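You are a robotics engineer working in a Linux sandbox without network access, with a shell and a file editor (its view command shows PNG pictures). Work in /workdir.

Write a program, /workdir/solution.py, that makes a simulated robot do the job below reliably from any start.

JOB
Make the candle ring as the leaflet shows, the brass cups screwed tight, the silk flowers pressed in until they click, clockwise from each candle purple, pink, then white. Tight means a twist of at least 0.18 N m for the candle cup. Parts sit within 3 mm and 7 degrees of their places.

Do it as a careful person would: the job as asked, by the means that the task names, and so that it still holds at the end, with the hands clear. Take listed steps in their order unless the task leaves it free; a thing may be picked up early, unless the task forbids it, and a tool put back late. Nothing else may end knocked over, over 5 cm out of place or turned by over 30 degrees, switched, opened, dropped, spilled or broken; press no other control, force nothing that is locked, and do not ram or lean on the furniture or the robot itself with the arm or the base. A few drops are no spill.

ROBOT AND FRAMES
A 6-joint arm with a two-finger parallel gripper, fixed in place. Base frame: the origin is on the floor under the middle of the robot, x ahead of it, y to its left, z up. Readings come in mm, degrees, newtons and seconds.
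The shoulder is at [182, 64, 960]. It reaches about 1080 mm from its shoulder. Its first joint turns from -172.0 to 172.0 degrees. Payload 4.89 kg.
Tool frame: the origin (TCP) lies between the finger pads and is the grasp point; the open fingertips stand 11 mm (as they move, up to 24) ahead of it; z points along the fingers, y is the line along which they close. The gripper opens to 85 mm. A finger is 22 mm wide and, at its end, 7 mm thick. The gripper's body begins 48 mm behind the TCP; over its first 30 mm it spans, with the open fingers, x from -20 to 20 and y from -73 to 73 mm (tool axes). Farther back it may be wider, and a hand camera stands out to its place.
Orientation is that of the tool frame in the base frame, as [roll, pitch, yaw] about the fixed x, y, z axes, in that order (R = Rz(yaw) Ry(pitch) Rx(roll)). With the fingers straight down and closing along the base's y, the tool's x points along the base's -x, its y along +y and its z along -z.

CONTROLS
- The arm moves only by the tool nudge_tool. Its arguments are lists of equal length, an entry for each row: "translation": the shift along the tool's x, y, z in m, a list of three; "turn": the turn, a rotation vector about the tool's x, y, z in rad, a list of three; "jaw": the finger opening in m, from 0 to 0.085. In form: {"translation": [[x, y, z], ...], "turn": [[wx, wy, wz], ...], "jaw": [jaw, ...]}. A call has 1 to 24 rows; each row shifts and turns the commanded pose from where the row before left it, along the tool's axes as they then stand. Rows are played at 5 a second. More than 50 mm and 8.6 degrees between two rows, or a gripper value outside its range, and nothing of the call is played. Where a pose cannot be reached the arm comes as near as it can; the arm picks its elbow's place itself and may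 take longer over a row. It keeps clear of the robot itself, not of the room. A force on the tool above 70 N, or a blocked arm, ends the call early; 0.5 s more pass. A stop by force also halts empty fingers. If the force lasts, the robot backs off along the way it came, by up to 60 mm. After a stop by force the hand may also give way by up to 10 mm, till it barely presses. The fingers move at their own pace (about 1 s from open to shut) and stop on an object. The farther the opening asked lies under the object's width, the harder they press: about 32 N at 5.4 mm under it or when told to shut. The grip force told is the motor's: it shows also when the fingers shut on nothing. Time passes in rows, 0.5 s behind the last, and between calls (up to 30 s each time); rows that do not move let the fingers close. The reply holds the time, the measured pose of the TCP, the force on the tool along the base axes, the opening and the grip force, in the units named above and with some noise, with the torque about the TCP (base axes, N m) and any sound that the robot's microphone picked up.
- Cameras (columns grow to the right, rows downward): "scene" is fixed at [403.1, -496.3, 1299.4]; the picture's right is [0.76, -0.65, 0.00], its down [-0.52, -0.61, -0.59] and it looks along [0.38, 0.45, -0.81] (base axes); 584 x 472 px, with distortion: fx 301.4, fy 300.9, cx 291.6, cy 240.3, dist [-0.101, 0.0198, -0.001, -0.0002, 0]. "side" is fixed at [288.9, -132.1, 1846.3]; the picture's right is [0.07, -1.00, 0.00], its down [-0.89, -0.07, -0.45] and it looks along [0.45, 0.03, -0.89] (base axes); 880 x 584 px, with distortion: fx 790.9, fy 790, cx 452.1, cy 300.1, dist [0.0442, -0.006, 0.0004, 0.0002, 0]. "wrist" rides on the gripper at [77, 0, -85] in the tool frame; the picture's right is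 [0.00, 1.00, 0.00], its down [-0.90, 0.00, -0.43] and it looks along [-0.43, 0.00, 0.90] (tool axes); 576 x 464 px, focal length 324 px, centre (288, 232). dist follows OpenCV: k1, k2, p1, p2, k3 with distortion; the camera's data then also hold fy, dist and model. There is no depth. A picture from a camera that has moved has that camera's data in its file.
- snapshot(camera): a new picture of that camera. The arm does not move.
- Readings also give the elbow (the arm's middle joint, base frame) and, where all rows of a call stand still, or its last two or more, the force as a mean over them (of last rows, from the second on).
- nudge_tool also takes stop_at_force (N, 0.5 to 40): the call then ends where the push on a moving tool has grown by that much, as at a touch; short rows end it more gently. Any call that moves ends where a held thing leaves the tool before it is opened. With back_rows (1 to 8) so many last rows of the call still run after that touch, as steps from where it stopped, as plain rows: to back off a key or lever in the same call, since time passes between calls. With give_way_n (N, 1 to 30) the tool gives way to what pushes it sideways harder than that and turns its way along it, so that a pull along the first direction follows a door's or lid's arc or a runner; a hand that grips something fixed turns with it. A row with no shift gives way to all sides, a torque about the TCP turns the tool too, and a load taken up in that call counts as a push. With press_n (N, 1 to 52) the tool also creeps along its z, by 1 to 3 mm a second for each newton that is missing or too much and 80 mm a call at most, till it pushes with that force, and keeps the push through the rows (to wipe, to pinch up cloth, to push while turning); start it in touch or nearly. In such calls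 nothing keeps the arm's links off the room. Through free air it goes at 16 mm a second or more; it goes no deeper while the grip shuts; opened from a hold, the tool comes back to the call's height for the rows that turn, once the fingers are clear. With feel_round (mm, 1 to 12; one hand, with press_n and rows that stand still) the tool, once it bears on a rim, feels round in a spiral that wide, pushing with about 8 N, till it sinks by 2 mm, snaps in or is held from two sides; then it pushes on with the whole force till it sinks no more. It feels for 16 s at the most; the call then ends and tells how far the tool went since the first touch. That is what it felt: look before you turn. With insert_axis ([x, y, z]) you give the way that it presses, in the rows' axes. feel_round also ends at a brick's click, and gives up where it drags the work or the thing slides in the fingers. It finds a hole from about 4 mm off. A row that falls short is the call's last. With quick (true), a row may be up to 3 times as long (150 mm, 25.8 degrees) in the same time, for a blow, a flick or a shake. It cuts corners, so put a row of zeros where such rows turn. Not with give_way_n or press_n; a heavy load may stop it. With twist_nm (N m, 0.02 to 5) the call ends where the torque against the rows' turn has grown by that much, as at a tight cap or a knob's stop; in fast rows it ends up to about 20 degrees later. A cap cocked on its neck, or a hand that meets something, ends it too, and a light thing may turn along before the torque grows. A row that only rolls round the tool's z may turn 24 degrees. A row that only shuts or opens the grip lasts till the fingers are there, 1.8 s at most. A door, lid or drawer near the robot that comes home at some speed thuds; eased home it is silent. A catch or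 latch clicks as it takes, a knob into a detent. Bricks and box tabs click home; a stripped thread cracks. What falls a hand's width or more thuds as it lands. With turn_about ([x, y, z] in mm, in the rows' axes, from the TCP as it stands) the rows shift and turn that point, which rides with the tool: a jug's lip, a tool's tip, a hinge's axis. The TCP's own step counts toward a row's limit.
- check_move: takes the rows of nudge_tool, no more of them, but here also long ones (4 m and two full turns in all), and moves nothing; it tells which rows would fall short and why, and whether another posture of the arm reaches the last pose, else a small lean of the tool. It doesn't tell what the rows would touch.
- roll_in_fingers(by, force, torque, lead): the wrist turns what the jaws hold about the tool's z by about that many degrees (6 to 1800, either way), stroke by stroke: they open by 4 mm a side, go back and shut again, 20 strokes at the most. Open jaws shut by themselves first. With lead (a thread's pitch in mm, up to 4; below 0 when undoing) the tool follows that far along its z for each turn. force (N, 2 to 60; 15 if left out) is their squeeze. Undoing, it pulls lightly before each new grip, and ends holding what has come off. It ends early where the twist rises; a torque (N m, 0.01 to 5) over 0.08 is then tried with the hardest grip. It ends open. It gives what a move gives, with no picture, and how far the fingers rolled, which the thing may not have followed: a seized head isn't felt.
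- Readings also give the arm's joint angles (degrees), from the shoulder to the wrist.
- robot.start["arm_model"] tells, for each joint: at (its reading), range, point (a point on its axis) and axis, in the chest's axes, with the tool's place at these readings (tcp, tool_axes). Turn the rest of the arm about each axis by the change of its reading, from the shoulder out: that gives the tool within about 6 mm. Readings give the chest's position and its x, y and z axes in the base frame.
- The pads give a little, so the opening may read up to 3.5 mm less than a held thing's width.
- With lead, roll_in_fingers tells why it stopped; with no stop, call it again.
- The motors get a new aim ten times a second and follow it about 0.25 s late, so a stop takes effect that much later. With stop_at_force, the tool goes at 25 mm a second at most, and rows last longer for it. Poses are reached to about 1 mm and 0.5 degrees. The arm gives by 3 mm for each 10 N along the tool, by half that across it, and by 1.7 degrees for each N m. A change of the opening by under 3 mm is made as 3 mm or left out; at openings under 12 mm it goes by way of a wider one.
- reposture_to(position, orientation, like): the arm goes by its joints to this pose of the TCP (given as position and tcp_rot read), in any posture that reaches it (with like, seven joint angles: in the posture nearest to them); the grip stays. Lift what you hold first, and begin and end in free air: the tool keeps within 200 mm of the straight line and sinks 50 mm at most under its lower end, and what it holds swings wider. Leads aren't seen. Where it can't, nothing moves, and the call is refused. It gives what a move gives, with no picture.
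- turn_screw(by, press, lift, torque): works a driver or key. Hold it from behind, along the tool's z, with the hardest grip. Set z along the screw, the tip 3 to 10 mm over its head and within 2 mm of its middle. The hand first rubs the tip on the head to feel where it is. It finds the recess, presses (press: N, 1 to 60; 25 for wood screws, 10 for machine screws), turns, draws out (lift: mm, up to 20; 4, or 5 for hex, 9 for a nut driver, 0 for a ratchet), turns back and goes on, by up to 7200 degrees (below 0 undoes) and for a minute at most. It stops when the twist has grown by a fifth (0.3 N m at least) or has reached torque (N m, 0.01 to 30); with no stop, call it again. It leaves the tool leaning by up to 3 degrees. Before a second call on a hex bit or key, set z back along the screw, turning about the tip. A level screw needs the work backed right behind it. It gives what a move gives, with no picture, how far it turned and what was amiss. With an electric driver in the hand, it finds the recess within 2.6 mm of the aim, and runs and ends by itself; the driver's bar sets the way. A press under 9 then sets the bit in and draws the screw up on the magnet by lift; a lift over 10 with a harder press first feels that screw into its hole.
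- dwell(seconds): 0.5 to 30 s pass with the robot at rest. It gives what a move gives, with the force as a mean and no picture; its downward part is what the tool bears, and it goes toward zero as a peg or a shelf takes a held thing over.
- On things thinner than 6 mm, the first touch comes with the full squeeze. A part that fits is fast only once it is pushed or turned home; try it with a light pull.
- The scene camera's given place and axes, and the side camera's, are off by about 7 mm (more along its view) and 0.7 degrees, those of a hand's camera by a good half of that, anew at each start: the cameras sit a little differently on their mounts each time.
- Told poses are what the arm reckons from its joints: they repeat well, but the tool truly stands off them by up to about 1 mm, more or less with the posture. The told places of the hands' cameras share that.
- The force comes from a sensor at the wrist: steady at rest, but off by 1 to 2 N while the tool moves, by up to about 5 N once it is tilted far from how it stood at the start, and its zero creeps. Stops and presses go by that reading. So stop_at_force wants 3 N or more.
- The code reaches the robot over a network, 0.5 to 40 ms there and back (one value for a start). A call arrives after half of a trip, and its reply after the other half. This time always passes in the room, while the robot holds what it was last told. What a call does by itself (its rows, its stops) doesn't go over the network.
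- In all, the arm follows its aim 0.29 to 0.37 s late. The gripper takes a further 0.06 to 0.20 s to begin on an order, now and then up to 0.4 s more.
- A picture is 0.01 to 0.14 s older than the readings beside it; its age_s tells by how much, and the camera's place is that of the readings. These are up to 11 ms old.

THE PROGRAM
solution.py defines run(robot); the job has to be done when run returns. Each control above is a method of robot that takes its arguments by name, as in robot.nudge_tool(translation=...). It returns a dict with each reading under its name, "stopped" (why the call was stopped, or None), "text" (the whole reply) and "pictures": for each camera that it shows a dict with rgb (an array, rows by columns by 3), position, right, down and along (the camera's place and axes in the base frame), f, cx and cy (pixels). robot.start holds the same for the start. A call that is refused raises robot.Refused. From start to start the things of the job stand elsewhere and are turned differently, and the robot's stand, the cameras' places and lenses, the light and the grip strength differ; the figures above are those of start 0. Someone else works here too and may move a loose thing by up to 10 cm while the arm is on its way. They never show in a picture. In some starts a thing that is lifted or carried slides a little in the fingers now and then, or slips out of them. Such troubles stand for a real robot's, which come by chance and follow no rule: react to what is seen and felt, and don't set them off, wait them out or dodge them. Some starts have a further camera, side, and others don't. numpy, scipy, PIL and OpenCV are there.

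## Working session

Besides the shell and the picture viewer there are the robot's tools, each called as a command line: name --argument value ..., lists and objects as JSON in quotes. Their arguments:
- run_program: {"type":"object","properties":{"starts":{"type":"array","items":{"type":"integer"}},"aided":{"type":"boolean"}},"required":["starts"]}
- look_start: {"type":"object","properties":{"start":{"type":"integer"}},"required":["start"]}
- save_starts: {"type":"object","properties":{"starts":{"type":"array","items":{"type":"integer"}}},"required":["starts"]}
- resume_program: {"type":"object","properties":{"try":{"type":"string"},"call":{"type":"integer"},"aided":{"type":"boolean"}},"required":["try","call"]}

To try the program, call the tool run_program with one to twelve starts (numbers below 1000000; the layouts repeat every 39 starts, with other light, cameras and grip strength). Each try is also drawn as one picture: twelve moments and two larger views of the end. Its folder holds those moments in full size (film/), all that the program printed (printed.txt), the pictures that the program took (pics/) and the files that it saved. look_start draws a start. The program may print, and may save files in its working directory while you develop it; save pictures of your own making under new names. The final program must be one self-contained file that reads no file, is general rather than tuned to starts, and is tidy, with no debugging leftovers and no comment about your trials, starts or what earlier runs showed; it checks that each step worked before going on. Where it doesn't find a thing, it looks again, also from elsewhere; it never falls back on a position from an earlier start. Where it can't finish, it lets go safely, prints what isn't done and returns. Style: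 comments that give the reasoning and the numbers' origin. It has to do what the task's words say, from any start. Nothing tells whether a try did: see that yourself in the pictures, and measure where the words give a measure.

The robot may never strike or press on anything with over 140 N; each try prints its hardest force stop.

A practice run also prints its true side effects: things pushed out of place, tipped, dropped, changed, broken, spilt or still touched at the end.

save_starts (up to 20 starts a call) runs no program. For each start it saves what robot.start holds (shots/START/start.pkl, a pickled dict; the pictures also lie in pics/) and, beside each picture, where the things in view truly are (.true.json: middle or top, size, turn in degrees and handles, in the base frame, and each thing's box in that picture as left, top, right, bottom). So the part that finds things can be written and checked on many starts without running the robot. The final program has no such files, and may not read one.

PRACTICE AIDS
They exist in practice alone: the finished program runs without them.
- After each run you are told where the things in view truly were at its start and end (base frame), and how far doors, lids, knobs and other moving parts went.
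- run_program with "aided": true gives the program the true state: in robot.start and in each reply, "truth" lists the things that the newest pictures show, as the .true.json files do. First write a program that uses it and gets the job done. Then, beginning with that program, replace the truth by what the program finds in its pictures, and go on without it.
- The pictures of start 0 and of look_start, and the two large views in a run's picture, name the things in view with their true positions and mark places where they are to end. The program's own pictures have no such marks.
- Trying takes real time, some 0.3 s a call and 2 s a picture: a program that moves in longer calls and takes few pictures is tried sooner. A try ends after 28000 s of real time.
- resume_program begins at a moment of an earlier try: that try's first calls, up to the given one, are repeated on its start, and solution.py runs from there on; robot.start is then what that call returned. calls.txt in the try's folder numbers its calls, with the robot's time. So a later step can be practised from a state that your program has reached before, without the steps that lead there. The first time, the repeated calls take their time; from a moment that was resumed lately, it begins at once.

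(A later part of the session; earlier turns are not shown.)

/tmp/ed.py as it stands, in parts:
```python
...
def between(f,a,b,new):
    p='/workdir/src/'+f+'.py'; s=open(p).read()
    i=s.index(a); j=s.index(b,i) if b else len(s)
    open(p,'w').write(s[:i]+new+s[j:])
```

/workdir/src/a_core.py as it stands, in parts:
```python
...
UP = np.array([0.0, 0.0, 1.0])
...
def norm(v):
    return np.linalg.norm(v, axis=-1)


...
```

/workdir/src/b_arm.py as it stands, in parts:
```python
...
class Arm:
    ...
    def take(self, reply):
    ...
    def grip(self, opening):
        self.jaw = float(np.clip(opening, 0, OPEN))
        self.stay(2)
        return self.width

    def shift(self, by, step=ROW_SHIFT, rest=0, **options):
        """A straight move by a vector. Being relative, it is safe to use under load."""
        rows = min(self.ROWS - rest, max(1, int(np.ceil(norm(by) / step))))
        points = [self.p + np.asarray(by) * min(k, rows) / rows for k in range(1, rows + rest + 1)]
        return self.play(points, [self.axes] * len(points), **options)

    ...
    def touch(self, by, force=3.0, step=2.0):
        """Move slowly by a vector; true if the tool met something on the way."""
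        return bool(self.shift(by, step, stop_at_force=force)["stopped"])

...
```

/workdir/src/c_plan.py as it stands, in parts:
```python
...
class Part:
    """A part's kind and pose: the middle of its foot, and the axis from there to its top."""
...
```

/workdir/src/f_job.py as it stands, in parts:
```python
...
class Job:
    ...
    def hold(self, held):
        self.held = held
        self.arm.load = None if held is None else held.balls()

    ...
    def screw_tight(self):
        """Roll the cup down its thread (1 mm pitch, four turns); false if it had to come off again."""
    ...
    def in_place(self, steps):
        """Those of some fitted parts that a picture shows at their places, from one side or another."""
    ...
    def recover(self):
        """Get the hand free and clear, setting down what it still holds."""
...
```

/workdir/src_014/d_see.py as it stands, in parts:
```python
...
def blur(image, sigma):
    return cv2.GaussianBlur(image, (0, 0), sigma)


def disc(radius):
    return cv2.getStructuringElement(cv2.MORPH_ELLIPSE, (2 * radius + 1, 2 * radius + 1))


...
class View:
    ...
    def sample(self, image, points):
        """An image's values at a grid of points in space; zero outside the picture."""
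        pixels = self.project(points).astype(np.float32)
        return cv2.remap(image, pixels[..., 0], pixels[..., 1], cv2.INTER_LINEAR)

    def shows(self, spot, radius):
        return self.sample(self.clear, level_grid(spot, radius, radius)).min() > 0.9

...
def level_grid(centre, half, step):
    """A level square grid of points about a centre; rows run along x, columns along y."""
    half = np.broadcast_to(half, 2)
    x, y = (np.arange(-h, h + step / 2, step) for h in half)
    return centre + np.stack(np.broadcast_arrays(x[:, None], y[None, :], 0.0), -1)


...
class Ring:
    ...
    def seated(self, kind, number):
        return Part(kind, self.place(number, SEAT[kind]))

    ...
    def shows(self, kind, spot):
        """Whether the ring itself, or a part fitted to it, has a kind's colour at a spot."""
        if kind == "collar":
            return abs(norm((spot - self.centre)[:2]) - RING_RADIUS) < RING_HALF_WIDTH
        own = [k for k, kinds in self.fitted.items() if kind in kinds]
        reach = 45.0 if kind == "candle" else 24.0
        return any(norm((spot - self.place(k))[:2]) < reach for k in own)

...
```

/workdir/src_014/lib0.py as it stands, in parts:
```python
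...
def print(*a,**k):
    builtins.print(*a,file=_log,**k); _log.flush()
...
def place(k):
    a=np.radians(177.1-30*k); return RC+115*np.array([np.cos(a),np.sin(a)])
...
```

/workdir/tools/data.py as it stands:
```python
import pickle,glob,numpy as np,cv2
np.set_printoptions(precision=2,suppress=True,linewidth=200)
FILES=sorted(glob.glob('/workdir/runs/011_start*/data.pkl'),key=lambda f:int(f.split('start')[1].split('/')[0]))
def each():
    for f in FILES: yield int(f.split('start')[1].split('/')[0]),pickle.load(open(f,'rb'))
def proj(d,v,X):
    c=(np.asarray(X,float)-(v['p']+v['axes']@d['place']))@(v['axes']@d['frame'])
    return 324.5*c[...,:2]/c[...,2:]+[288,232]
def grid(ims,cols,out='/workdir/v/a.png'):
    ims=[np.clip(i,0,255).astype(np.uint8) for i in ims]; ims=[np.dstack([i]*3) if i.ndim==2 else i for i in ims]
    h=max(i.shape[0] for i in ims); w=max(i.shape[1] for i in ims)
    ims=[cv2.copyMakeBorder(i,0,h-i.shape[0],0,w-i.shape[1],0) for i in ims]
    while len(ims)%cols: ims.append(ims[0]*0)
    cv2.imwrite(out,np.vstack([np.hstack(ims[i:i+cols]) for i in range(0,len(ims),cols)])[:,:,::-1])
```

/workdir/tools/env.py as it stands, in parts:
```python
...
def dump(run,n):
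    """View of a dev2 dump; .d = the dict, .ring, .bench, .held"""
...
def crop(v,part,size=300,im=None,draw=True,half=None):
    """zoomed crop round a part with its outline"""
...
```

```bash
cd /workdir && cat src/e_find.py; cat src/dev2.py; cat tools/env.py; cat tools/ed.py; cat tools/sum.sh tools/lg.sh
```

```text
# ------------------------------------------------------------ finding parts

class Silhouette:
    """Scores poses of one kind of part by how its drawn outline matches some pictures.

    A pixel inside the outline counts for the pose if it shows the piece's material and
    against it if not. The same material in a band just outside counts against it too,
    so that nothing fits into a larger thing of its colour.
    """

    BAND = 3.0
    STEM_WEIGHT = 3.0    # a stem is small but tells which way its flower points

    def __init__(self, kind, views, hidden_below=-np.inf):
        self.kind, self.views, self.hidden_below = kind, views, hidden_below
        materials = list(dict.fromkeys(material for material, _ in PIECES[kind]))
        weights = [self.STEM_WEIGHT, 1.0] if kind in FLOWERS else [1.0]
        # A collar's leaves fill little of its outline. Things that may stand in front of
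        # the part count neither way.
        fill = 0.3 if kind == "collar" else 0.5
        screens = {"wax", *FLOWERS, *["wood"] * (kind in ("collar", "cup"))} - set(materials)
        if kind in ("white", "candle"):
            screens -= {"white", "wax"}    # the two are too alike to screen each other
        # Layer 0 is empty; each material then has one layer for its band and one for its inside.
        self.layers, self.open = [], []
        for view in views:
            unscreened = view.clear - sum(view.maps[name] for name in screens)
            self.open.append(np.max([unscreened] + [view.maps[name] for name in materials], 0))
            layers = [0 * view.clear]
            for material, weight in zip(materials, weights):
                shown = view.maps[material]
                inside = (shown - fill * self.open[-1]) / (1 - fill)
                layers += [-weight * shown, weight * inside]
            self.layers.append(layers)
        self.worth = np.r_[0, np.ravel([(0, weight) for weight in weights])]
        circle = heading(np.arange(0, 360, 22.5))
        self.shapes = []    # layer, points in the part's frame
        for grow in (self.BAND, 0.0):
            for material, piece in PIECES[kind]:
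                height, radius = np.array(piece, float).T
                height[[0, -1]] += -grow, grow
                points = (radius + grow)[:, None, None] * 1.01 * circle + height[:, None, None] * UP
                self.shapes.append((2 * materials.index(material) + 1 + (grow == 0),
                                    points.reshape(-1, 3)))
        self.points = np.vstack([points for _, points in self.shapes])
        self.cuts = np.cumsum([len(points) for _, points in self.shapes])[:-1]

    def draw(self, part, view):
        """The layers' numbers in a window of the picture, and that window."""
        points = part.foot + self.points @ np.array([*square_to(part.axis), part.axis])
        points[:, 2] = np.maximum(points[:, 2], self.hidden_below)
        pixels = view.project(points)
        low = np.clip(np.floor(pixels.min(0)), 0, view.shape[::-1]).astype(int)
        high = np.clip(np.ceil(pixels.max(0)) + 1, 0, view.shape[::-1]).astype(int)
        canvas = np.zeros(np.maximum(high - low, 0)[::-1], np.uint8)
        if canvas.size:
            shapes = list(zip([layer for layer, _ in self.shapes], np.split(pixels - low, self.cuts)))
            count = len(shapes) // 2
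            nearest_last = 1 if (view.eye - part.middle) @ part.axis > 0 else -1
            for layer, hull in shapes[:count] + shapes[count:][::nearest_last]:
                fill_hull(canvas, hull, layer)
        return canvas, np.s_[low[1]:high[1], low[0]:high[0]]

    def score(self, part):
        total = 0.0
        for view, layers in zip(self.views, self.layers):
            canvas, window = self.draw(part, view)
            for layer in range(1, len(layers) if canvas.size else 0):
                total += layers[layer][window][canvas == layer].sum()
        return total

    def match(self, part):
        """The score as a share of the best possible, for each picture."""
        shares = []
        for view, layers, unscreened in zip(self.views, self.layers, self.open):
            canvas, window = self.draw(part, view)
            got = sum(layers[layer][window][canvas == layer].sum() for layer in range(len(layers)))
            worth = self.worth[canvas]
            shares.append(got / max((worth * unscreened[window]).sum(), 0.4 * worth.sum(), 30))
        return np.array(shares)

    def climb(self, pose, start, steps, halvings=4, cost=lambda x: 0.0):
        """Pattern search over the numbers that `pose` turns into a part; (score, part)."""
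        x, steps = np.array(start, float), np.diag(np.array(steps, float))
        best = self.score(pose(x)) - cost(x)
        for _ in range(halvings):
            for _ in range(12):
                before = best
                for step in steps:
                    for trial in (x + step, x - step):
                        score = self.score(pose(trial)) - cost(trial)
                        if score > best:
                            x, best = trial, score
                            break
                if best == before:
                    break
            steps = steps / 2
        return best, pose(x)


class Bench:
    """What stands on the bench: the loose parts, their wooden holders and the leaflet."""

    def __init__(self, ring):
        self.ring = ring
        self.parts, self.holders, self.leaflet = [], [], None
        self.duds = []    # spots where a closer look did not bear out a find
        # Points known to lie over the bench.
        self.extent = (ring.centre + 155 * heading(np.arange(0, 360, 30)))[:, :2]

    @property
    def level(self):
        return self.ring.centre[2]

    def floor(self, spot):
        """The height of what a part at a spot rests on, and whether that is a holder."""
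        for centre, yaw, half, top in self.holders:
            if np.all(np.abs((spot - centre) @ turn(UP, yaw))[:2] < half - 6):
                return top, True
        on_moss = abs(norm((spot - self.ring.centre)[:2]) - RING_RADIUS) < RING_HALF_WIDTH - 10
        return self.level + MOSS_TOP * on_moss, False

    def obstacles(self, without=None):
        """The shapes to keep clear of, one loose part left out."""
        shapes, ring = Obstacles(self.level), self.ring
        shapes.posts += [(*ring.centre[:2], RING_HALF_WIDTH + 2, self.level + MOSS_TOP + 6, RING_RADIUS)]
        shapes.posts += [(*ring.place(k)[:2], 8, self.level + STUD_TOP, 0) for k in range(12)]
        for part in self.parts + ring.parts():
            if part is not without:
                shapes.posts += part.posts()
        shapes.blocks += self.holders
        if self.leaflet is not None:
            shapes.solids.append(self.leaflet)
        # What lies beyond the work is not mapped: keep low things and walls at bay there.
        for way in (heading(0), heading(90), heading(-90)):
            end = (self.extent @ way[:2]).max()
            shapes.solids.append(np.array([np.r_[-way, -end - 130], np.r_[UP, self.level + 200]]))
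            shapes.solids.append(np.array([np.r_[-way, -end - (220 if way[0] > 0.5 else 330)]]))
        return shapes

    def stations(self, obstacles, near, count=4):
        """Roomy spots on the bench, well inside the area where things were seen to stand."""
        grid = level_grid(self.ring.centre, (300, 620), 15).reshape(-1, 3)
        outline = cv2.convexHull(self.extent.astype(np.float32))
        inside = np.array([cv2.pointPolygonTest(outline, (x, y), True) for x, y, _ in grid])
        free = np.minimum(obstacles.gaps(grid, 0), inside + 25)
        out = norm(grid[:, :2])
        merit = (np.minimum(free, 85) - 0.25 * np.maximum(np.abs(out - 690) - 110, 0)
                 - 0.02 * norm(grid - near))
        merit[free < 40] = -np.inf
        spots = []
        while len(spots) < count and np.isfinite(merit.max()):
            spots.append(grid[merit.argmax()])
            merit[norm(grid - spots[-1]) < 70] = -np.inf
        return spots

    def fit(self, kind, spot, views, halvings=4):
        """The resting pose near a spot that best matches the pictures; (matches, part)."""
        floor, in_holder = self.floor(spot)
        model = Silhouette(kind, views, floor)
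        blank = Part(kind, spot)
        sunk = SUNK.get(kind, 0.0) * in_holder

        def standing(x):
            return Part(kind, [x[0], x[1], floor - sunk])

        def leaning(x):
            return blank.resting([x[0], x[1], floor], tilted(x[3] if len(x) > 3 else tilt, x[2]))

        fits = [model.climb(standing, spot[:2], (4, 4), halvings)]
        for tilt in REST_TILTS[kind]:
            starts = [np.r_[spot[:2], yaw] for yaw in range(0, 360 if tilt < 180 else 1, 20)]
            starts.sort(key=lambda x: -model.score(leaning(x)))
            # A cup's two ends look alike until it is well centred, so try it both ways round.
            for start in [starts[0]] + [starts[0] + [0, 0, 180]] * (kind == "cup" and tilt < 180):
                if kind in FLOWERS:
                    score, part = model.climb(leaning, np.r_[start, tilt], (4, 4, 12, 10), halvings)
                else:
                    score, part = model.climb(leaning, start, (4, 4, 12), halvings)
                if kind not in FLOWERS or part.tilt > 40:
                    # Seen from its head, a lying flower is much like a standing one.
                    fits.append((score - (0.07 if kind in FLOWERS else 0.02) * abs(score), part))
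        score, part = max(fits, key=lambda fit: fit[0])
        if halvings > 2 and kind != "collar" and (part.tilt > 0 or model.match(part).min() < 0.35):
            # It may lean on something; close pictures from two sides can tell.
            free_score, free = model.climb(lambda x: part.moved(x[:3], x[3:]), np.zeros(5),
                                           (3, 3, 3, 8, 8), halvings)
            if free_score > score + 0.15 * abs(score):
                part = free
        return model.match(part), part

    def recentre(self, part, views):
        """A part shifted over its support to match the pictures; (matches, part)."""
        model = Silhouette(part.kind, views, self.floor(part.middle)[0])
        part = model.climb(lambda x: part.moved([*x, 0]), (0, 0), (2, 2))[1]
        if part.kind == "collar":
            dots = [dark_dot(view, part.at(part.length - 0.5), 6) for view in views]
            dots = [dot for dot in dots if dot is not None]
            if dots:
                part.foot[:2] = np.mean(dots, 0)[:2]
        return model.match(part), part

    def in_sight(self, views, grid):
        """For each picture, where on a grid the fingers and the leaflet leave the view free."""
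        sights = [view.sample(view.clear, grid) for view in views]
        if self.leaflet is not None:
            front, sides = self.leaflet[0], self.leaflet[1:]
            behind = grid @ front[:3] - front[3]
            for view, sight in zip(views, sights):
                ahead = view.eye @ front[:3] - front[3]
                cross = view.eye + (grid - view.eye) * (ahead / (ahead - np.minimum(behind, 0)))[..., None]
                sight *= (behind > 0) | ((cross @ sides[:, :3].T - sides[:, 3]).max(-1) > -8)
        return sights

    def spots(self, kind, views, centre, half):
        """Where patches of a kind's colour and size show in all pictures, the clearest first."""
        step = 2.5
        material = PIECES[kind][-1][0]
        found = []
        for heights, radius in PATCHES[kind]:
            shown = []
            for height in heights:
                grid = level_grid(np.r_[centre[:2], self.level + height], half, step)
                sights = self.in_sight(views, grid)
                maps = [view.sample(view.maps[material], grid) for view in views]
                shown.append(sum(a * b for a, b in zip(maps, sights)) / (sum(sights) + 0.2))
            shown = np.min(shown, 0).astype(np.float32)
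            patch = blur(shown, 0.6 * radius / step) - blur(shown, 1.5 * radius / step)
            peaks = (patch == cv2.dilate(patch, disc(int(24 / step)))) & (patch > 0.1)
            found += zip(patch[peaks], grid[peaks])
        spots = []
        for _, spot in sorted(found, key=lambda pair: -pair[0]):
            if all(norm((spot - other)[:2]) > 20 for other in spots):
                spots.append(spot)
        return spots

    def best_views(self, views, spot, count=3):
        """The nearest pictures that show the surroundings of a spot."""
        grid = level_grid(spot, 25, 12.5)
        clear = [view for view, sight in zip(views, self.in_sight(views, grid)) if sight.mean() > 0.9]
        return sorted(clear, key=lambda view: norm(view.eye - spot))[:count]

    def find_holders(self, views):
        step = 2.5
        self.holders = []
        for top, areas in ((BOARD_TOP, (2.5e4, 7e4)), (STAND_TOP, (6e3, 2e4))):
            grid = level_grid(self.ring.centre + [60, 0, top], (340, 700), step)
            wood, bare = 0.0, 0.0
            for view, sight in zip(views, self.in_sight(views, grid)):
                covered = sum(view.maps[name] for name in ("wax",) + FLOWERS)
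                wood = wood + view.sample(view.maps["wood"], grid) * sight
                bare = bare + view.sample(np.clip(1 - covered - view.maps["wood"], 0, 1), grid) * sight
            mask = cv2.morphologyEx((wood > 2 * bare + 0.3).astype(np.uint8), cv2.MORPH_OPEN, disc(2))
            mask = cv2.morphologyEx(mask, cv2.MORPH_CLOSE, disc(3))
            for outline in cv2.findContours(mask, cv2.RETR_EXTERNAL, cv2.CHAIN_APPROX_NONE)[0]:
                points = grid[outline[:, 0, 1], outline[:, 0, 0], :2].astype(np.float32)
                centre, size, yaw = cv2.minAreaRect(points)
                if areas[0] < size[0] * size[1] < areas[1]:
                    self.holders.append((np.r_[centre, 0], yaw, np.array(size) / 2 + 1,
                                         self.level + top))

    def find_leaflet(self, views):
        """Triangulate print that several pictures show, and box in the sheet that it lies on."""
        sift = cv2.SIFT_create(contrastThreshold=0.02)
        marks = [sift.detectAndCompute(cv2.cvtColor(view.rgb, cv2.COLOR_RGB2GRAY),
                                       (view.clear > 0).astype(np.uint8)) for view in views]
        points = []
        for i, j in combinations(range(len(views)), 2):
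            eyes = np.array([views[i].eye, views[j].eye])
            if not 60 < norm(eyes[0] - eyes[1]) < 330 or not (marks[i][0] and marks[j][0]):
                continue
            for pair in cv2.BFMatcher(crossCheck=True).match(marks[i][1], marks[j][1]):
                rays = np.array([views[i].ray(marks[i][0][pair.queryIdx].pt),
                                 views[j].ray(marks[j][0][pair.trainIdx].pt)])
                if angle_between(*rays) > 8:
                    point = triangulate(eyes, rays)
                    if angle_between(point - eyes, rays).max() < 0.2:
                        points.append(point)
        points = np.reshape(points, (-1, 3))
        offset = points - self.ring.centre
        points = points[(offset[:, 0] > 100) & (offset[:, 2] > 15) & (norm(offset) < 700)]
        if len(points) < 25:
            return
        trios = points[np.random.default_rng(0).integers(len(points), size=(600, 3))]
        normals = unit(np.cross(trios[:, 1] - trios[:, 0], trios[:, 2] - trios[:, 0]))
        near = np.abs(np.einsum("nk,nmk->nm", normals, points - trios[:, :1])) < 3
        upright = (np.abs(normals[:, 2]) < 0.8) & (norm(normals) > 0.5)
        sheet = points[near[np.argmax(near.sum(1) * upright)]]
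        if len(sheet) < 25:
            return
        middle = sheet.mean(0)
        normal = np.linalg.svd(sheet - middle, full_matrices=False)[2][2]
        normal *= np.sign((views[0].eye - middle) @ normal)
        along = unit(np.cross(UP, normal))
        sheet = sheet[np.abs((sheet - middle) @ along) < 230]
        # The print stops some 20 mm short of the sheet's edges.
        self.leaflet = np.array([np.r_[normal, normal @ middle + 2]] + [
            np.r_[way, (sheet @ way).max() + 24] for way in (along, -along, UP)])

    def may_lie_at(self, kind, spot):
        """False for spots in or behind the leaflet, and where the ring has the kind's colour."""
        if self.leaflet is not None and np.max(self.leaflet[:, :3] @ spot - self.leaflet[:, 3]) < 8:
            return False
        return not self.ring.shows(kind, spot)

    def survey(self, views, missing):
        """Find the holders and as many loose parts as are still missing; true if all were found."""
        self.find_holders(views)
        found = []
        for kind, count in missing.items():
            # Beyond this the arm does not reach.
            spots = self.spots(kind, views, self.ring.centre + [30, 0, 0], (310, 660)) if count else []
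            for spot in [spot for spot in spots if self.may_lie_at(kind, spot)][:count + 4]:
                chosen = self.best_views(views, spot)
                if chosen:
                    matches, part = self.fit(kind, spot, chosen, halvings=2)
                    doubts = sum(norm(part.middle - dud) < 25 for dud in self.duds)
                    if matches.mean() > SURE[kind] and self.may_lie_at(kind, part.middle):
                        found.append((matches.mean() - 0.15 * doubts, part))
        self.parts, wanted = [], dict(missing)
        for _, part in sorted(found, key=lambda pair: -pair[0]):
            if wanted[part.kind] and all(norm(part.middle - other.middle) > 24 for other in self.parts):
                self.parts.append(part)
                wanted[part.kind] -= 1
        corners = [centre + turn(UP, yaw) @ [sx * half[0], sy * half[1], 0]
                   for centre, yaw, half, _ in self.holders for sx in (1, -1) for sy in (1, -1)]
        self.extent = np.vstack([self.extent] + [spot[:2] for spot in corners]
                                + [part.middle[:2] for part in self.parts])
        return not any(wanted.values()) and len(self.holders) >= 2 and self.leaflet is not None


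# ======================================================== development only
import pickle, builtins, time as _t, traceback
_log=open('log.txt','w'); _J=[]
def print(*a,**k):
    if a and isinstance(a[0],str) and a[0].startswith(('Looking','Stopped','Not fitted','The candle')): builtins.print(*a)
    builtins.print(('%6.1f'%_J[0].arm.reply['clock']) if _J else '',*a,file=_log,**k); _log.flush()
np.set_printoptions(precision=1,suppress=True,linewidth=200)
def _f(x):
    if isinstance(x,Part): return '<%s %s t%.1f y%.0f>'%(x.kind,x.foot,x.tilt,bearing(x.axis))
    if isinstance(x,Grasp): return '<G sl%.0f w%.0f>'%(np.degrees(np.arctan2(-x.part.axis[0],-x.part.axis[2])),x.width)
    if isinstance(x,Stance): return '<S %.1f %s z%s>'%(x.room,x.p,x.axes[:,2])
    if isinstance(x,View): return 'V%s'%getattr(x,'n','')
    if isinstance(x,(tuple,list,set)): return '('+' '.join(_f(y) for y in list(x)[:6])+')'
    if isinstance(x,np.ndarray): return np.array2string(x,precision=2) if x.size<7 else '[..]'
    if isinstance(x,(float,np.floating)): return '%.2f'%x
    return str(x) if isinstance(x,(str,int,bool,np.bool_,type(None))) else ''
def _trace(cls,name,extra=None,when=None):
    old=getattr(cls,name)
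    def new(self,*a,**k):
        t=_t.process_time()
        try: r=old(self,*a,**k)
        except Trouble as e:
            print(' !',name,_f(a),e); raise
        if when is None or when(self,*a,**k): print(name,_f(a),'->',_f(r),extra(self) if extra else '','[%.1fs]'%(_t.process_time()-t) if _t.process_time()-t>1.5 else '')
        return r
    setattr(cls,name,new)
_STD={'clock','position','tcp_rot','ft_force','moment','width','grip_force','joint angles','elbow',"joints allow a turn about the tool's z of",'chest position','chest axes','truth','pictures','mean force'}
def _arm(a): return '%s F%s M%s w%.1f %s'%(a.p,a.reply['ft_force'],a.reply['moment'],a.width,[l[:260].split('; the commanded')[0] for l in a.reply['text'].split('\n') if l.split(':')[0] not in _STD])
_look=Job.look; _n=[0]
def _look2(self):
    v=_look(self); _n[0]+=1; v.n=_n[0]; c=self.camera
    pickle.dump(dict(png=cv2.imencode('.png',v.rgb)[1],p=v.p,axes=v.axes,width=v.opening,place=c.place,frame=c.frame,grey=c.grey,
        held=None if self.held is None else (self.held.kind,self.held.foot,self.held.axis),plumb=self.plumb,by=[f.name for f in traceback.extract_stack()[-6:-1]],todo=self.todo[:1],
        ring=None if self.ring is None else (self.ring.centre.copy(),self.ring.yaw,{k:list(x) for k,x in self.ring.fitted.items()}),
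        bench=None if self.bench is None else ([(p.kind,p.foot,p.axis) for p in self.bench.parts],self.bench.holders,self.bench.leaflet,self.bench.extent)),open('v%03d.pkl'%v.n,'wb'))
    return v
Job.look=_look2
_init=Job.__init__
def _init2(self,robot): _init(self,robot); _J.append(self)
Job.__init__=_init2
for n in ('fit_part','put_down','feel_length','insert','press_home','screw_tight','recover','hover'): _trace(Job,n)
_trace(Job,'pick',lambda j:'w%.1f held %s'%(j.arm.width,_f(j.held)))
_trace(Job,'gauge',lambda j:'V%d held %s ax %s'%(_n[0],j.held.foot,j.held.axis*57.3))
_trace(Job,'set_up',lambda j:'ring %s %.2f mount %s'%(j.ring.centre,j.ring.yaw,j.camera.place))
_fit=Bench.fit
def _fit2(self,*a,**k):
    m,p=_fit(self,*a,**k); p.m=m.mean(); return m,p
Bench.fit=_fit2
_trace(Bench,'survey',lambda b:'V%d '%_n[0]+' '.join('%.2f%s'%(p.m,_f(p)) for p in sorted(b.parts,key=lambda p:p.kind))+' holders %s leaflet %s'%([(h[0][:2].round().tolist(),(2*h[2]).round().tolist()) for h in b.holders],b.leaflet is not None),when=lambda b,*a:b is _J[0].bench)
_trace(Job,'in_place',lambda j:'V%d'%_n[0])
_trace(Bench,'fit',when=lambda b,*a,**k:'halvings' not in k); _trace(Bench,'recentre')
_trace(Ring,'track',lambda r:'%s %.2f'%(r.centre[:2],r.yaw)); _trace(Ring,'follow'); _trace(Planner,'regrasp')
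_trace(Arm,'touch',_arm,when=lambda a,*x:a.reply['stopped'] or a.load is not None); _trace(Arm,'feel_for_hole',_arm); _trace(Arm,'unload',_arm)
_take=Arm.take
def _take2(self,reply):
    r=_take(self,reply)
    if _J and ('rolled' in reply['text'] or 'heard' in reply['text'] or (reply['stopped'] and 'as much as was asked' not in reply['stopped'])): print('   reply',_arm(self))
    return r
Arm.take=_take2
import sys,os; sys.path.insert(0,'/workdir/tools')
from data import *
exec(compile(''.join(open(f'/workdir/src/{n}.py').read() for n in ('a_core','b_arm','c_plan','d_see','e_find')),'all','exec'))
def camera_of(d):
    v=d['views'][0]; c=Camera(v['cam'],v['p'],v['axes']); c.place=d['place']; return c
def views_of(d,c,*tags): return [View(c,v['rgb'],v['p'],v['axes'],v['width']) for v in d['views'] if v['tag'] in tags or not tags]
def view_pkl(f,c=None):
    p=pickle.load(open(f,'rb')); c=c or Camera(p,p['tcp'],p['R']); return View(c,p['rgb'],p['tcp'],p['R'],p['width'])
COL=dict(green=(0,200,0),brass=(255,220,0),wood=(130,80,30),wax=(0,200,255),pink=(255,90,150),purple=(130,0,220),white=(255,255,255))
def classes(v):
    im=sum(v.maps[k][...,None]*np.array(c) for k,c in COL.items()); im[v.clear==0]=v.rgb[v.clear==0]*1.5+[40,0,0]
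    return im

NAME=dict(collar='collar',cup='cup',candle='dinner',pink='rose',purple='chrys')
def setup(d):
    c=camera_of(d); T=[t for t in d['truth'] if 'ring' in t['name']][0]; r=Ring(np.array(T['centre'],float)-[0,0,21])
    v=views_of(d,c,'ring')[0]; g=np.mean([v.sample(v.rgb.astype(np.float32),level_grid(r.centre,25,2)).mean((0,1)) for v in views_of(d,c,'ring')],0); c.grey=g/g[1]
    calibrate(c,r,views_of(d,c,'ring')); return c,r

def dump(run,n):
    """View of a dev2 dump; .d = the dict, .ring, .bench, .held"""
    d=pickle.load(open(f'/workdir/runs/{run}/v{n:03d}.pkl','rb'))
    c=Camera.__new__(Camera); c.focal=np.array([324.5,324.5]); c.centre=np.array([288.,232.]); 
    if 'focal' in d: c.focal,c.centre=d['focal'],d['centre']
    c.place,c.frame,c.grey=d['place'],d['frame'],d['grey']
    v=View(c,cv2.imdecode(d['png'],1),d['p'],d['axes'],d['width']); v.d=d; v.n=n
    v.held=None if d['held'] is None else Part(*d['held'])
    v.ring=v.bench=None
    if d['ring'] is not None:
        v.ring=Ring(d['ring'][0]); v.ring.yaw=d['ring'][1]; v.ring.fitted=d['ring'][2]
    if d['bench'] is not None:
        b=v.bench=Bench(v.ring); b.parts=[Part(*p) for p in d['bench'][0]]; b.holders,b.leaflet,b.extent=d['bench'][1:4]
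    return v
def crop(v,part,size=300,im=None,draw=True,half=None):
    """zoomed crop round a part with its outline"""
    im=(v.rgb if im is None else im).clip(0,255).astype(np.uint8)
    c=v.project(part.at(part.length/2)); r=half or max(part.length,60)*0.75*v.camera.focal[0]/max((part.middle-v.eye)@(v.axes@v.camera.frame)[:,2],20)
    s=size/2/r; M=np.array([[s,0,size/2-s*c[0]],[0,s,size/2-s*c[1]]])
    out=cv2.warpAffine(im,M,(size,size),flags=cv2.INTER_CUBIC)
    if draw:
        circle=heading(np.arange(0,360,10)); F=np.array([*square_to(part.axis),part.axis])
        for m,piece in PIECES[part.kind]:
            pts=np.vstack([r_*circle+h*UP for h,r_ in piece])@F+part.foot
            px=v.project(pts)@M[:,:2].T+M[:,2]
            cv2.polylines(out,[cv2.convexHull((px*8).round().astype(np.int32))],True,(0,255,255),1,cv2.LINE_AA,3)
    cv2.putText(out,str(getattr(v,'n','')),(3,14),0,0.5,(255,0,0),1)
    return out
def sub(f,a,b,n=1):
    p='/workdir/src/'+f+'.py'; s=open(p).read()
    assert s.count(a)>=1, ('missing',a[:60])
    assert n!=1 or s.count(a)==1, ('several',a[:60])
    open(p,'w').write(s.replace(a,b))
def between(f,a,b,new):
    p='/workdir/src/'+f+'.py'; s=open(p).read()
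    i=s.index(a); j=s.index(b,i) if b else len(s)
    open(p,'w').write(s[:i]+new+s[j:])
#!/bin/bash
# sum.sh RUNPREFIX : anomalies per start
for d in /workdir/runs/$1_start*; do echo "== $(basename $d)"; grep -E "Looking|Stopped|Not fitted|press_home|insert.*False|feel_length|rolled.*stopped|thud|crack|screw_tight.*False" $d/log.txt | grep -v -E "unload|  ! " | sed -E 's/ -> None//; s/reply.*w[0-9.]+ //; s/, .strokes.*/]/; s/fingers rolled/r/; s/Looking again: //; s/; the commanded pose is now the measured one//; s/a move was cut short: stopped in row [0-9]+: //' | cut -c1-110 | tr -s ' ' | tr '\n' ';'; echo; done
#!/bin/bash
# lg.sh RUN T0 T1 : log lines between two times, compacted
awk -v a=$2 -v b=$3 '$1+0>=a && $1+0<=b' /workdir/runs/$1/log.txt | grep -v -E "^ *[0-9.]+ (unload|Looking)" | sed -E 's/ M\[[^]]*\]//; s/stopped in row ([0-9]+): the force on the tool changed by as much as was asked/S\1/; s/-> None//; s/the tool went since the first touch/went/; s/holders.*//; s/; the commanded pose is now the measured one//' | tr -s ' ' | cut -c1-${4:-230}
```

```bash
cd /workdir && grep -h "rolled" runs/014_start*/log.txt runs/015_start{43,45,48,56}/log.txt | sed -E 's/ M\[[^]]*\]//' | tr -s ' ' | cut -c1-260 | head -24; echo; grep -h -B3 -A2 "did not get to" runs/015_start40/log.txt | tr -s ' ' | cut -c1-260 | head -12
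```

```text
 360.9 reply [818.6 43.2 815.3] F[0.1, -0.4, 0.4] w41.5 ['fingers rolled: 900.0', 'strokes: 7']
 411.4 reply [819. 42.8 814.6] F[0.1, -0.2, 0.5] w41.5 ['fingers rolled: 534.0', 'strokes: 6', 'stopped: the twist at the wrist rose to the torque asked for']
 411.4 unload () -> None [819. 42.8 814.6] F[0.1, -0.2, 0.5] w41.5 ['fingers rolled: 534.0', 'strokes: 6', 'stopped: the twist at the wrist rose to the torque asked for'] 
 571.0 reply [ 808.5 -157.2 815.3] F[0.5, -0.6, 0.5] w42.4 ['fingers rolled: 900.0', 'strokes: 6']
 620.9 reply [ 808.1 -156.9 814.4] F[-0.1, -0.3, 0.3] w42.8 ['fingers rolled: 555.0', 'strokes: 6', 'stopped: the twist at the wrist rose to the torque asked for']
 620.9 unload () -> None [ 808.1 -156.9 814.4] F[-0.1, -0.3, 0.3] w42.8 ['fingers rolled: 555.0', 'strokes: 6', 'stopped: the twist at the wrist rose to the torque asked for'] 
 806.3 reply [641.1 -47.1 815.5] F[0.1, -0.6, 0.6] w41.5 ['fingers rolled: 900.0', 'strokes: 6']
 855.1 reply [641.2 -47.6 813.3] F[-0.3, -0.5, 0.4] w41.5 ['fingers rolled: 530.0', 'strokes: 5', 'stopped: the twist at the wrist rose to the torque asked for']
 855.1 unload () -> None [641.2 -47.6 813.3] F[-0.3, -0.5, 0.4] w41.5 ['fingers rolled: 530.0', 'strokes: 5', 'stopped: the twist at the wrist rose to the torque asked for'] 
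 429.9 reply [910.8 45.3 815.7] F[0.3, -0.5, -0.4] w41.6 ['fingers rolled: 900.0', 'strokes: 6']
 478.4 reply [910.9 44.9 815. ] F[0.6, 0.2, -0.7] w41.6 ['fingers rolled: 541.0', 'strokes: 5', 'stopped: the twist at the wrist rose to the torque asked for']
 478.4 unload () -> None [910.9 44.9 815. ] F[0.6, 0.2, -0.7] w41.6 ['fingers rolled: 541.0', 'strokes: 5', 'stopped: the twist at the wrist rose to the torque asked for'] 
 685.0 reply [742.4 -61.6 815.2] F[0.5, 0.5, -0.8] w42.4 ['fingers rolled: 900.0', 'strokes: 6']
 734.9 reply [741.8 -60.9 815.2] F[0.5, 0.3, -0.7] w41.6 ['fingers rolled: 551.0', 'strokes: 6', 'stopped: the twist at the wrist rose to the torque asked for']
 734.9 unload () -> None [741.8 -60.9 815.2] F[0.5, 0.3, -0.7] w41.6 ['fingers rolled: 551.0', 'strokes: 6', 'stopped: the twist at the wrist rose to the torque asked for'] 
 939.5 reply [733.5 137.9 815.1] F[-0.1, 0.0, -1.2] w41.6 ['fingers rolled: 900.0', 'strokes: 6']
 987.5 reply [733.4 138.6 814.3] F[-0.3, -0.3, -1.3] w41.6 ['fingers rolled: 517.0', 'strokes: 5', 'stopped: the twist at the wrist rose to the torque asked for']
 987.5 unload () -> None [733.4 138.6 814.3] F[-0.3, -0.3, -1.3] w41.6 ['fingers rolled: 517.0', 'strokes: 5', 'stopped: the twist at the wrist rose to the torque asked for'] 
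 306.1 reply [ 851.5 -166.9 816.2] F[1.0, 0.2, 0.0] w41.6 ['fingers rolled: 900.0', 'strokes: 6']
 356.0 reply [ 851.7 -167.1 814.7] F[0.0, -0.2, 1.3] w41.6 ['fingers rolled: 540.0', 'strokes: 5', 'stopped: the twist at the wrist rose to the torque asked for']
 356.0 unload () -> None [ 851.7 -167.1 814.7] F[0.0, -0.2, 1.3] w41.6 ['fingers rolled: 540.0', 'strokes: 5', 'stopped: the twist at the wrist rose to the torque asked for'] 
 490.7 reply [ 672.6 -255.4 816.1] F[-0.2, -0.1, 1.3] w42.4 ['fingers rolled: 900.0', 'strokes: 7']
 541.7 reply [ 673.2 -256.2 815.4] F[0.1, 0.0, 0.9] w41.6 ['fingers rolled: 544.0', 'strokes: 6', 'stopped: the twist at the wrist rose to the torque asked for']
 541.7 unload () -> None [ 673.2 -256.2 815.4] F[0.1, 0.0, 0.9] w41.6 ['fingers rolled: 544.0', 'strokes: 6', 'stopped: the twist at the wrist rose to the torque asked for'] 

 524.6 touch ([ -0. -0. -21.] 3.50 1.50) -> True [ 674.2 -215.8 817.2] F[0.7, 0.3, 0.0] M[0.0, 0.13, 0.0] w28.1 ['stopped in row 11: the force on the tool changed by as much as was asked'] 
 524.6 insert (4) -> True 
 556.6 reply [ 674.2 -215.6 815.5] F[0.5, -0.1, -0.4] M[0.02, 0.07, -0.01] w42.2 ['fingers rolled: 600.0', 'strokes: 4']
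 560.2 ! screw_tight () the arm did not get to its pose
 560.2 ! fit_part (cup 4) the arm did not get to its pose
 560.2 Looking again: the arm did not get to its pose.
 567.4 hover (<cup [672.1 119.6 739.3] t0.0 y0> 30 ) -> <S 42.3 [673.1 120.8 779.1] z[-0. -0. -1.]> 
 568.3 touch ([ -0. -0. -48.] 3 2.00) -> True [673.7 121.2 818.1] F[0.5, -1.1, -2.9] M[-0.07, 0.14, 0.02] w28.1 ['stopped in row 2: the force on the tool changed by as much as was asked'] 
```

```bash
cd /workdir && grep -n "roll_in" -A2 runs/015_start40/calls.txt | cut -c1-300 | head -20; grep -c . runs/015_start40/calls.txt; ls runs/015_start40 | grep -v pkl
```

```text
193:193 368.1 s roll_in_fingers
194-194 370.8 s nudge_tool
195:195 411.7 s roll_in_fingers
196-196 414.3 s nudge_tool
197:197 449.7 s roll_in_fingers
198-198 450.7 s nudge_tool
199-199 452.1 s nudge_tool
--
245:245 556.6 s roll_in_fingers
246-246 557.8 s nudge_tool
247-247 558.6 s nudge_tool
496
calls.txt
film
film.png
log.txt
pics
printed.txt
solution.py
```

```bash
cd /workdir && for d in runs/014_start* runs/015_start*; do echo -n "$(basename $d): "; grep -E "reply.*rolled" $d/log.txt | sed -E 's/.*reply \[ *[-0-9.]+ +[-0-9.]+ +([0-9.]+) *\].*rolled: ([0-9.-]+).*/\1:\2/' | tr '\n' ' '; echo; done; cat runs/015_start40/calls.txt | sed -n 240,252p
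```

```text
014_start39: 815.3:900.0 814.6:534.0 815.3:900.0 814.4:555.0 815.5:900.0 813.3:530.0 
014_start46: 815.7:900.0 815.:541.0 815.2:900.0 815.2:551.0 815.1:900.0 814.3:517.0 
014_start50: 816.2:900.0 814.7:540.0 816.1:900.0 815.4:544.0 816.1:900.0 815.7:544.0 
014_start62: 816.:900.0 815.4:540.0 816.1:900.0 815.2:518.0 824.3:900.0 823.1:725.0 
015_start40: 815.9:600.0 814.3:600.0 813.4:242.0 815.5:600.0 
015_start42: 816.9:600.0 
015_start43: 818.3:600.0 815.8:600.0 815.:261.0 816.6:600.0 814.7:600.0 813.8:221.0 816.6:600.0 814.9:600.0 814.2:212.0 
015_start44: 815.6:600.0 813.9:600.0 813.4:215.0 816.2:600.0 814.4:600.0 813.2:224.0 815.9:600.0 815.9:600.0 
015_start45: 818.1:600.0 815.3:600.0 814.6:213.0 816.5:600.0 814.9:600.0 813.7:225.0 816.5:600.0 815.7:600.0 814.5:231.0 
015_start47: 815.2:600.0 813.7:600.0 813.1:199.0 815.9:600.0 814.1:600.0 812.7:215.0 815.5:600.0 
015_start48: 815.5:600.0 813.3:600.0 812.5:236.0 815.5:600.0 813.4:600.0 813.2:240.0 816.8:600.0 814.9:600.0 813.4:228.0 
015_start49: 
015_start51: 815.7:600.0 815.2:600.0 813.3:221.0 816.1:600.0 
015_start52: 
015_start56: 816.3:600.0 814.2:600.0 813.2:233.0 816.9:600.0 815.4:600.0 814.4:243.0 816.2:600.0 814.4:600.0 813.5:234.0 
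015_start69: 816.7:600.0 816.4:600.0 814.4:241.0 817.2:600.0 
240 518.1 s snapshot
241 520.5 s nudge_tool
242 520.5 s snapshot
243 521.9 s nudge_tool
244 524.6 s nudge_tool
245 556.6 s roll_in_fingers
246 557.8 s nudge_tool
247 558.6 s nudge_tool
248 559.4 s nudge_tool
249 560.2 s nudge_tool
250 561.8 s nudge_tool
251 563.5 s nudge_tool
252 567.4 s nudge_tool
```

```bash
cd /workdir
cat > /tmp/e.py <<'EOF'
exec(open('/workdir/tools/ed.py').read())
between('f_job','    def screw_tight(self):','    def in_place(self','''    def screw_tight(self):
        """Roll the cup down its thread (1 mm pitch, four turns); false if it had to come off again."""
        arm, cup, rolled = self.arm, self.held, 0.0
        height = arm.p[2]
        self.hold(None)    # on its thread it must not be taken for a load and carried off
        while rolled < 2700:
            crept = arm.p[2] - height + min(rolled / 360, 4)
            if crept > 4:    # the open hand has worked its way up the cup
                arm.jaw = self.grasp.opening
                arm.touch(-crept * UP)
            # 0.25 N m leaves a margin over the 0.18 asked for.
            reply = arm.take(self.robot.roll_in_fingers(by=900, force=25, torque=0.25, lead=1.0))
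            rolled += max(reply["fingers rolled"], 100)
            if "rose to the torque" in (reply["stopped"] or ""):
                if rolled > 540:
                    return True
                break    # it has bound long before the thread's end, so it sits cocked
        arm.take(self.robot.roll_in_fingers(by=-min(rolled + 360, 1800), force=40, lead=-1.0))
        arm.grip(0)
        self.hold(cup)
        arm.shift(self.planner.LIFT * UP, 5)
        return False

''')
EOF
python3 /tmp/e.py
cat > /tmp/a.py <<'EOF'
exec(open('/workdir/tools/env.py').read())
import glob
ims=[]
for run in ['014_start39','014_start46','014_start50','014_start62','015_start43','015_start45','015_start48','015_start56','015_start40','015_start42','015_start44','015_start47']:
    got=0
    for n in range(20,90):
        try: v=dump(run,n)
        except FileNotFoundError: break
        if v.ring is None: continue
        ks=[k for k,x in v.ring.fitted.items() if x==['collar']]
        ks=[k for k in ks if v.shows(v.ring.place(k,30),34) and norm(v.eye-v.ring.place(k))<340]
        if ks and 'gauge' in v.d['by']:
            ims.append(crop(v,v.ring.seated('collar',ks[0]),draw=False,half=55)); got+=1
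            if got>=1: break
cv2.imwrite('v/a.png',np.vstack([np.hstack(ims[i:i+4]) for i in range(0,len(ims)//4*4,4)])[...,::-1])
EOF
python3 /tmp/a.py
```

```text
Traceback (most recent call last):
  File "/tmp/a.py", line 15, in <module>
    cv2.imwrite('v/a.png',np.vstack([np.hstack(ims[i:i+4]) for i in range(0,len(ims)//4*4,4)])[...,::-1])
                          ~~~~~~~~~^^^^^^^^^^^^^^^^^^^^^^^^^^^^^^^^^^^^^^^^^^^^^^^^^^^^^^^^^^^
ValueError: need at least one array to concatenate
```

```bash
cd /workdir && grep -n "def screw_tight" -A26 src/f_job.py | head -32; cat > /tmp/a.py <<'EOF'
exec(open('/workdir/tools/env.py').read())
import glob
ims=[]
for run in ['014_start39','014_start46','014_start50','014_start62','015_start43','015_start45','015_start48','015_start56','015_start40','015_start42','015_start44','015_start47']:
    best=None
    for n in range(18,70):
        try: v=dump(run,n)
        except FileNotFoundError: break
        if v.ring is None: continue
        for k in [k for k,x in v.ring.fitted.items() if x==['collar']]:
            c=v.sample(v.clear,level_grid(v.ring.place(k,30),36,6)).mean()
            d=norm(v.eye-v.ring.place(k))
            s=c*1000-d
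            if best is None or s>best[0]: best=(s,v,k,c,d)
    if best:
        print(run,best[1].n,best[2:],best[1].d['by'][-2:])
        ims.append(crop(best[1],best[1].ring.seated('collar',best[2]),draw=False,half=55))
while len(ims)%4: ims.append(0*ims[0])
cv2.imwrite('v/a.png',np.vstack([np.hstack(ims[i:i+4]) for i in range(0,len(ims),4)])[...,::-1])
EOF
python3 /tmp/a.py
```

```text
349:    def screw_tight(self):
350-        """Roll the cup down its thread (1 mm pitch, four turns); false if it had to come off again."""
351-        arm, cup, rolled = self.arm, self.held, 0.0
352-        height = arm.p[2]
353-        self.hold(None)    # on its thread it must not be taken for a load and carried off
354-        while rolled < 2700:
355-            crept = arm.p[2] - height + min(rolled / 360, 4)
356-            if crept > 4:    # the open hand has worked its way up the cup
357-                arm.jaw = self.grasp.opening
358-                arm.touch(-crept * UP)
359-            # 0.25 N m leaves a margin over the 0.18 asked for.
360-            reply = arm.take(self.robot.roll_in_fingers(by=900, force=25, torque=0.25, lead=1.0))
361-            rolled += max(reply["fingers rolled"], 100)
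362-            if "rose to the torque" in (reply["stopped"] or ""):
363-                if rolled > 540:
364-                    return True
365-                break    # it has bound long before the thread's end, so it sits cocked
366-        arm.take(self.robot.roll_in_fingers(by=-min(rolled + 360, 1800), force=40, lead=-1.0))
367-        arm.grip(0)
368-        self.hold(cup)
369-        arm.shift(self.planner.LIFT * UP, 5)
370-        return False
371-
372-    def in_place(self, steps):
373-        """Those of some fitted parts that a picture shows at their places, from one side or another."""
374-        obstacles, seen, sides = self.bench.obstacles(), set(), []
375-        for attempt in range(4):
014_start39 46 (0, np.float32(0.9754068), np.float64(216.9297691263493)) ['new', 'insert']
014_start46 54 (8, np.float32(0.9881657), np.float64(263.1379348435216)) ['inspect', 'look_at']
014_start50 51 (8, np.float32(0.9648669), np.float64(215.61935440078668)) ['new', 'insert']
014_start62 52 (4, np.float32(0.9454512), np.float64(211.1630801919007)) ['new', 'insert']
015_start43 43 (4, np.float32(0.9787352), np.float64(211.48322576220184)) ['new', 'insert']
015_start45 28 (8, np.float32(0.9585799), np.float64(227.68941336467427)) ['inspect', 'look_at']
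015_start48 58 (8, np.float32(0.97633135), np.float64(209.2482634340003)) ['new', 'insert']
015_start56 46 (4, np.float32(0.99408287), np.float64(212.17068330530404)) ['new', 'insert']
015_start40 63 (8, np.float32(1.0), np.float64(216.013890299611)) ['new', 'pick']
015_start42 33 (8, np.float32(1.0), np.float64(226.27121149115914)) ['new', 'pick']
015_start44 60 (8, np.float32(0.98224854), np.float64(212.99538910090797)) ['new', 'insert']
015_start47 54 (8, np.float32(0.970784), np.float64(207.0584944836297)) ['new', 'insert']
```

View /workdir/v/a.png

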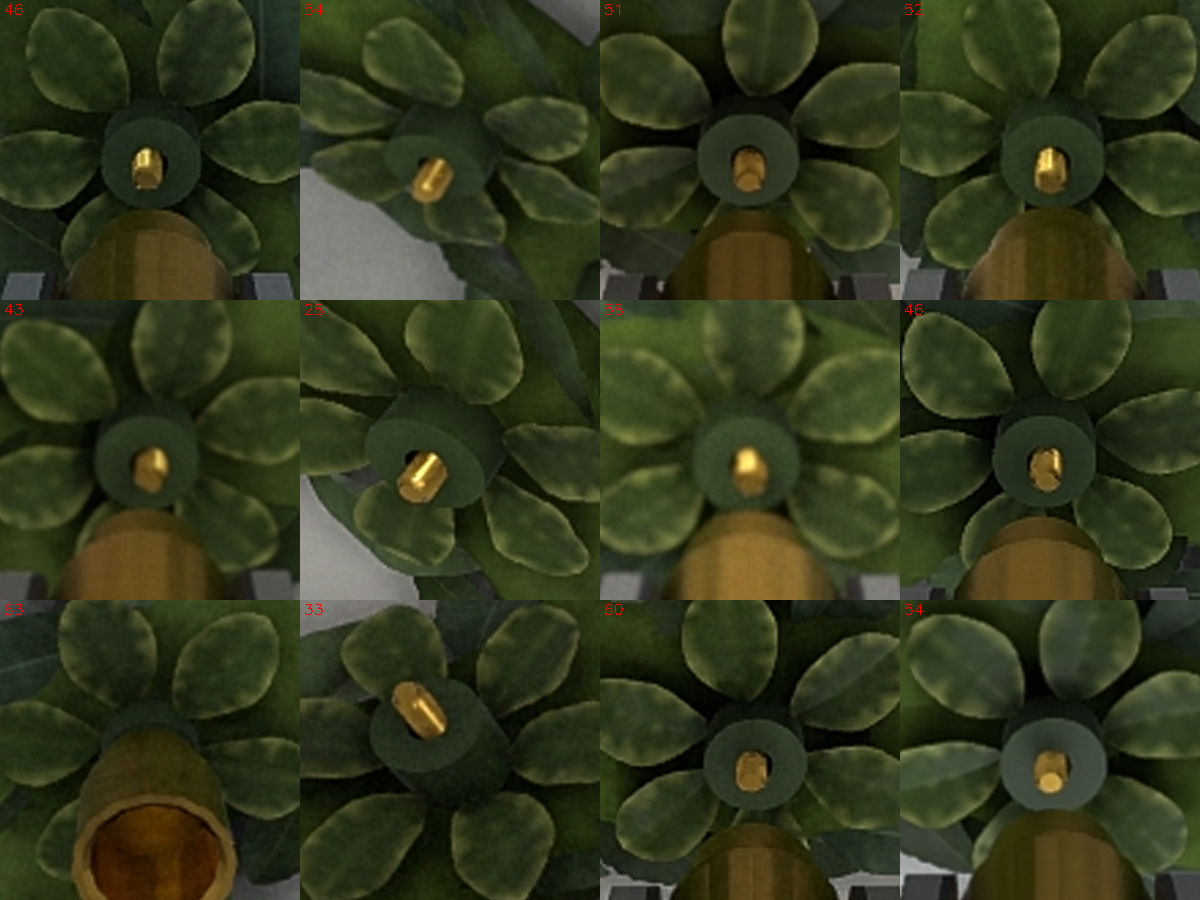

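```bash
cd /workdir && cat > /tmp/a.py <<'EOF'
exec(open('/workdir/tools/env.py').read())
rows=[]
for run,n,c in [('015_start49',24,[669,-169,765]),('015_start49',39,[669,-169,765]),('015_start52',33,[660,270,760]),('015_start48',58,None)]:
    v=dump(run,n)
    part=Part('collar',c) if c else v.ring.seated('collar',8)
    r,g,b=np.moveaxis(np.log(blur(v.rgb/v.camera.grey,0.6)+6),-1,0)
    red,yel=r-g,(r+g)/2-b
    th=cv2.morphologyEx(r,cv2.MORPH_TOPHAT,disc(3))
    g3=lambda x:np.repeat((x*255).clip(0,255)[...,None],3,2)
    rows.append(np.hstack([crop(v,part,draw=False,half=75,im=im) for im in (v.rgb*1.5,g3(red*2+1),g3(yel),g3(th*2))]))
    print(run,n,norm(v.eye-part.foot))
cv2.imwrite('v/a.png',np.vstack(rows)[...,::-1])
EOF
python3 /tmp/a.py
```

```text
015_start49 24 418.2441442465667
015_start49 39 325.00889754677326
015_start52 33 209.53253114418632
015_start48 58 188.94553203434182
```

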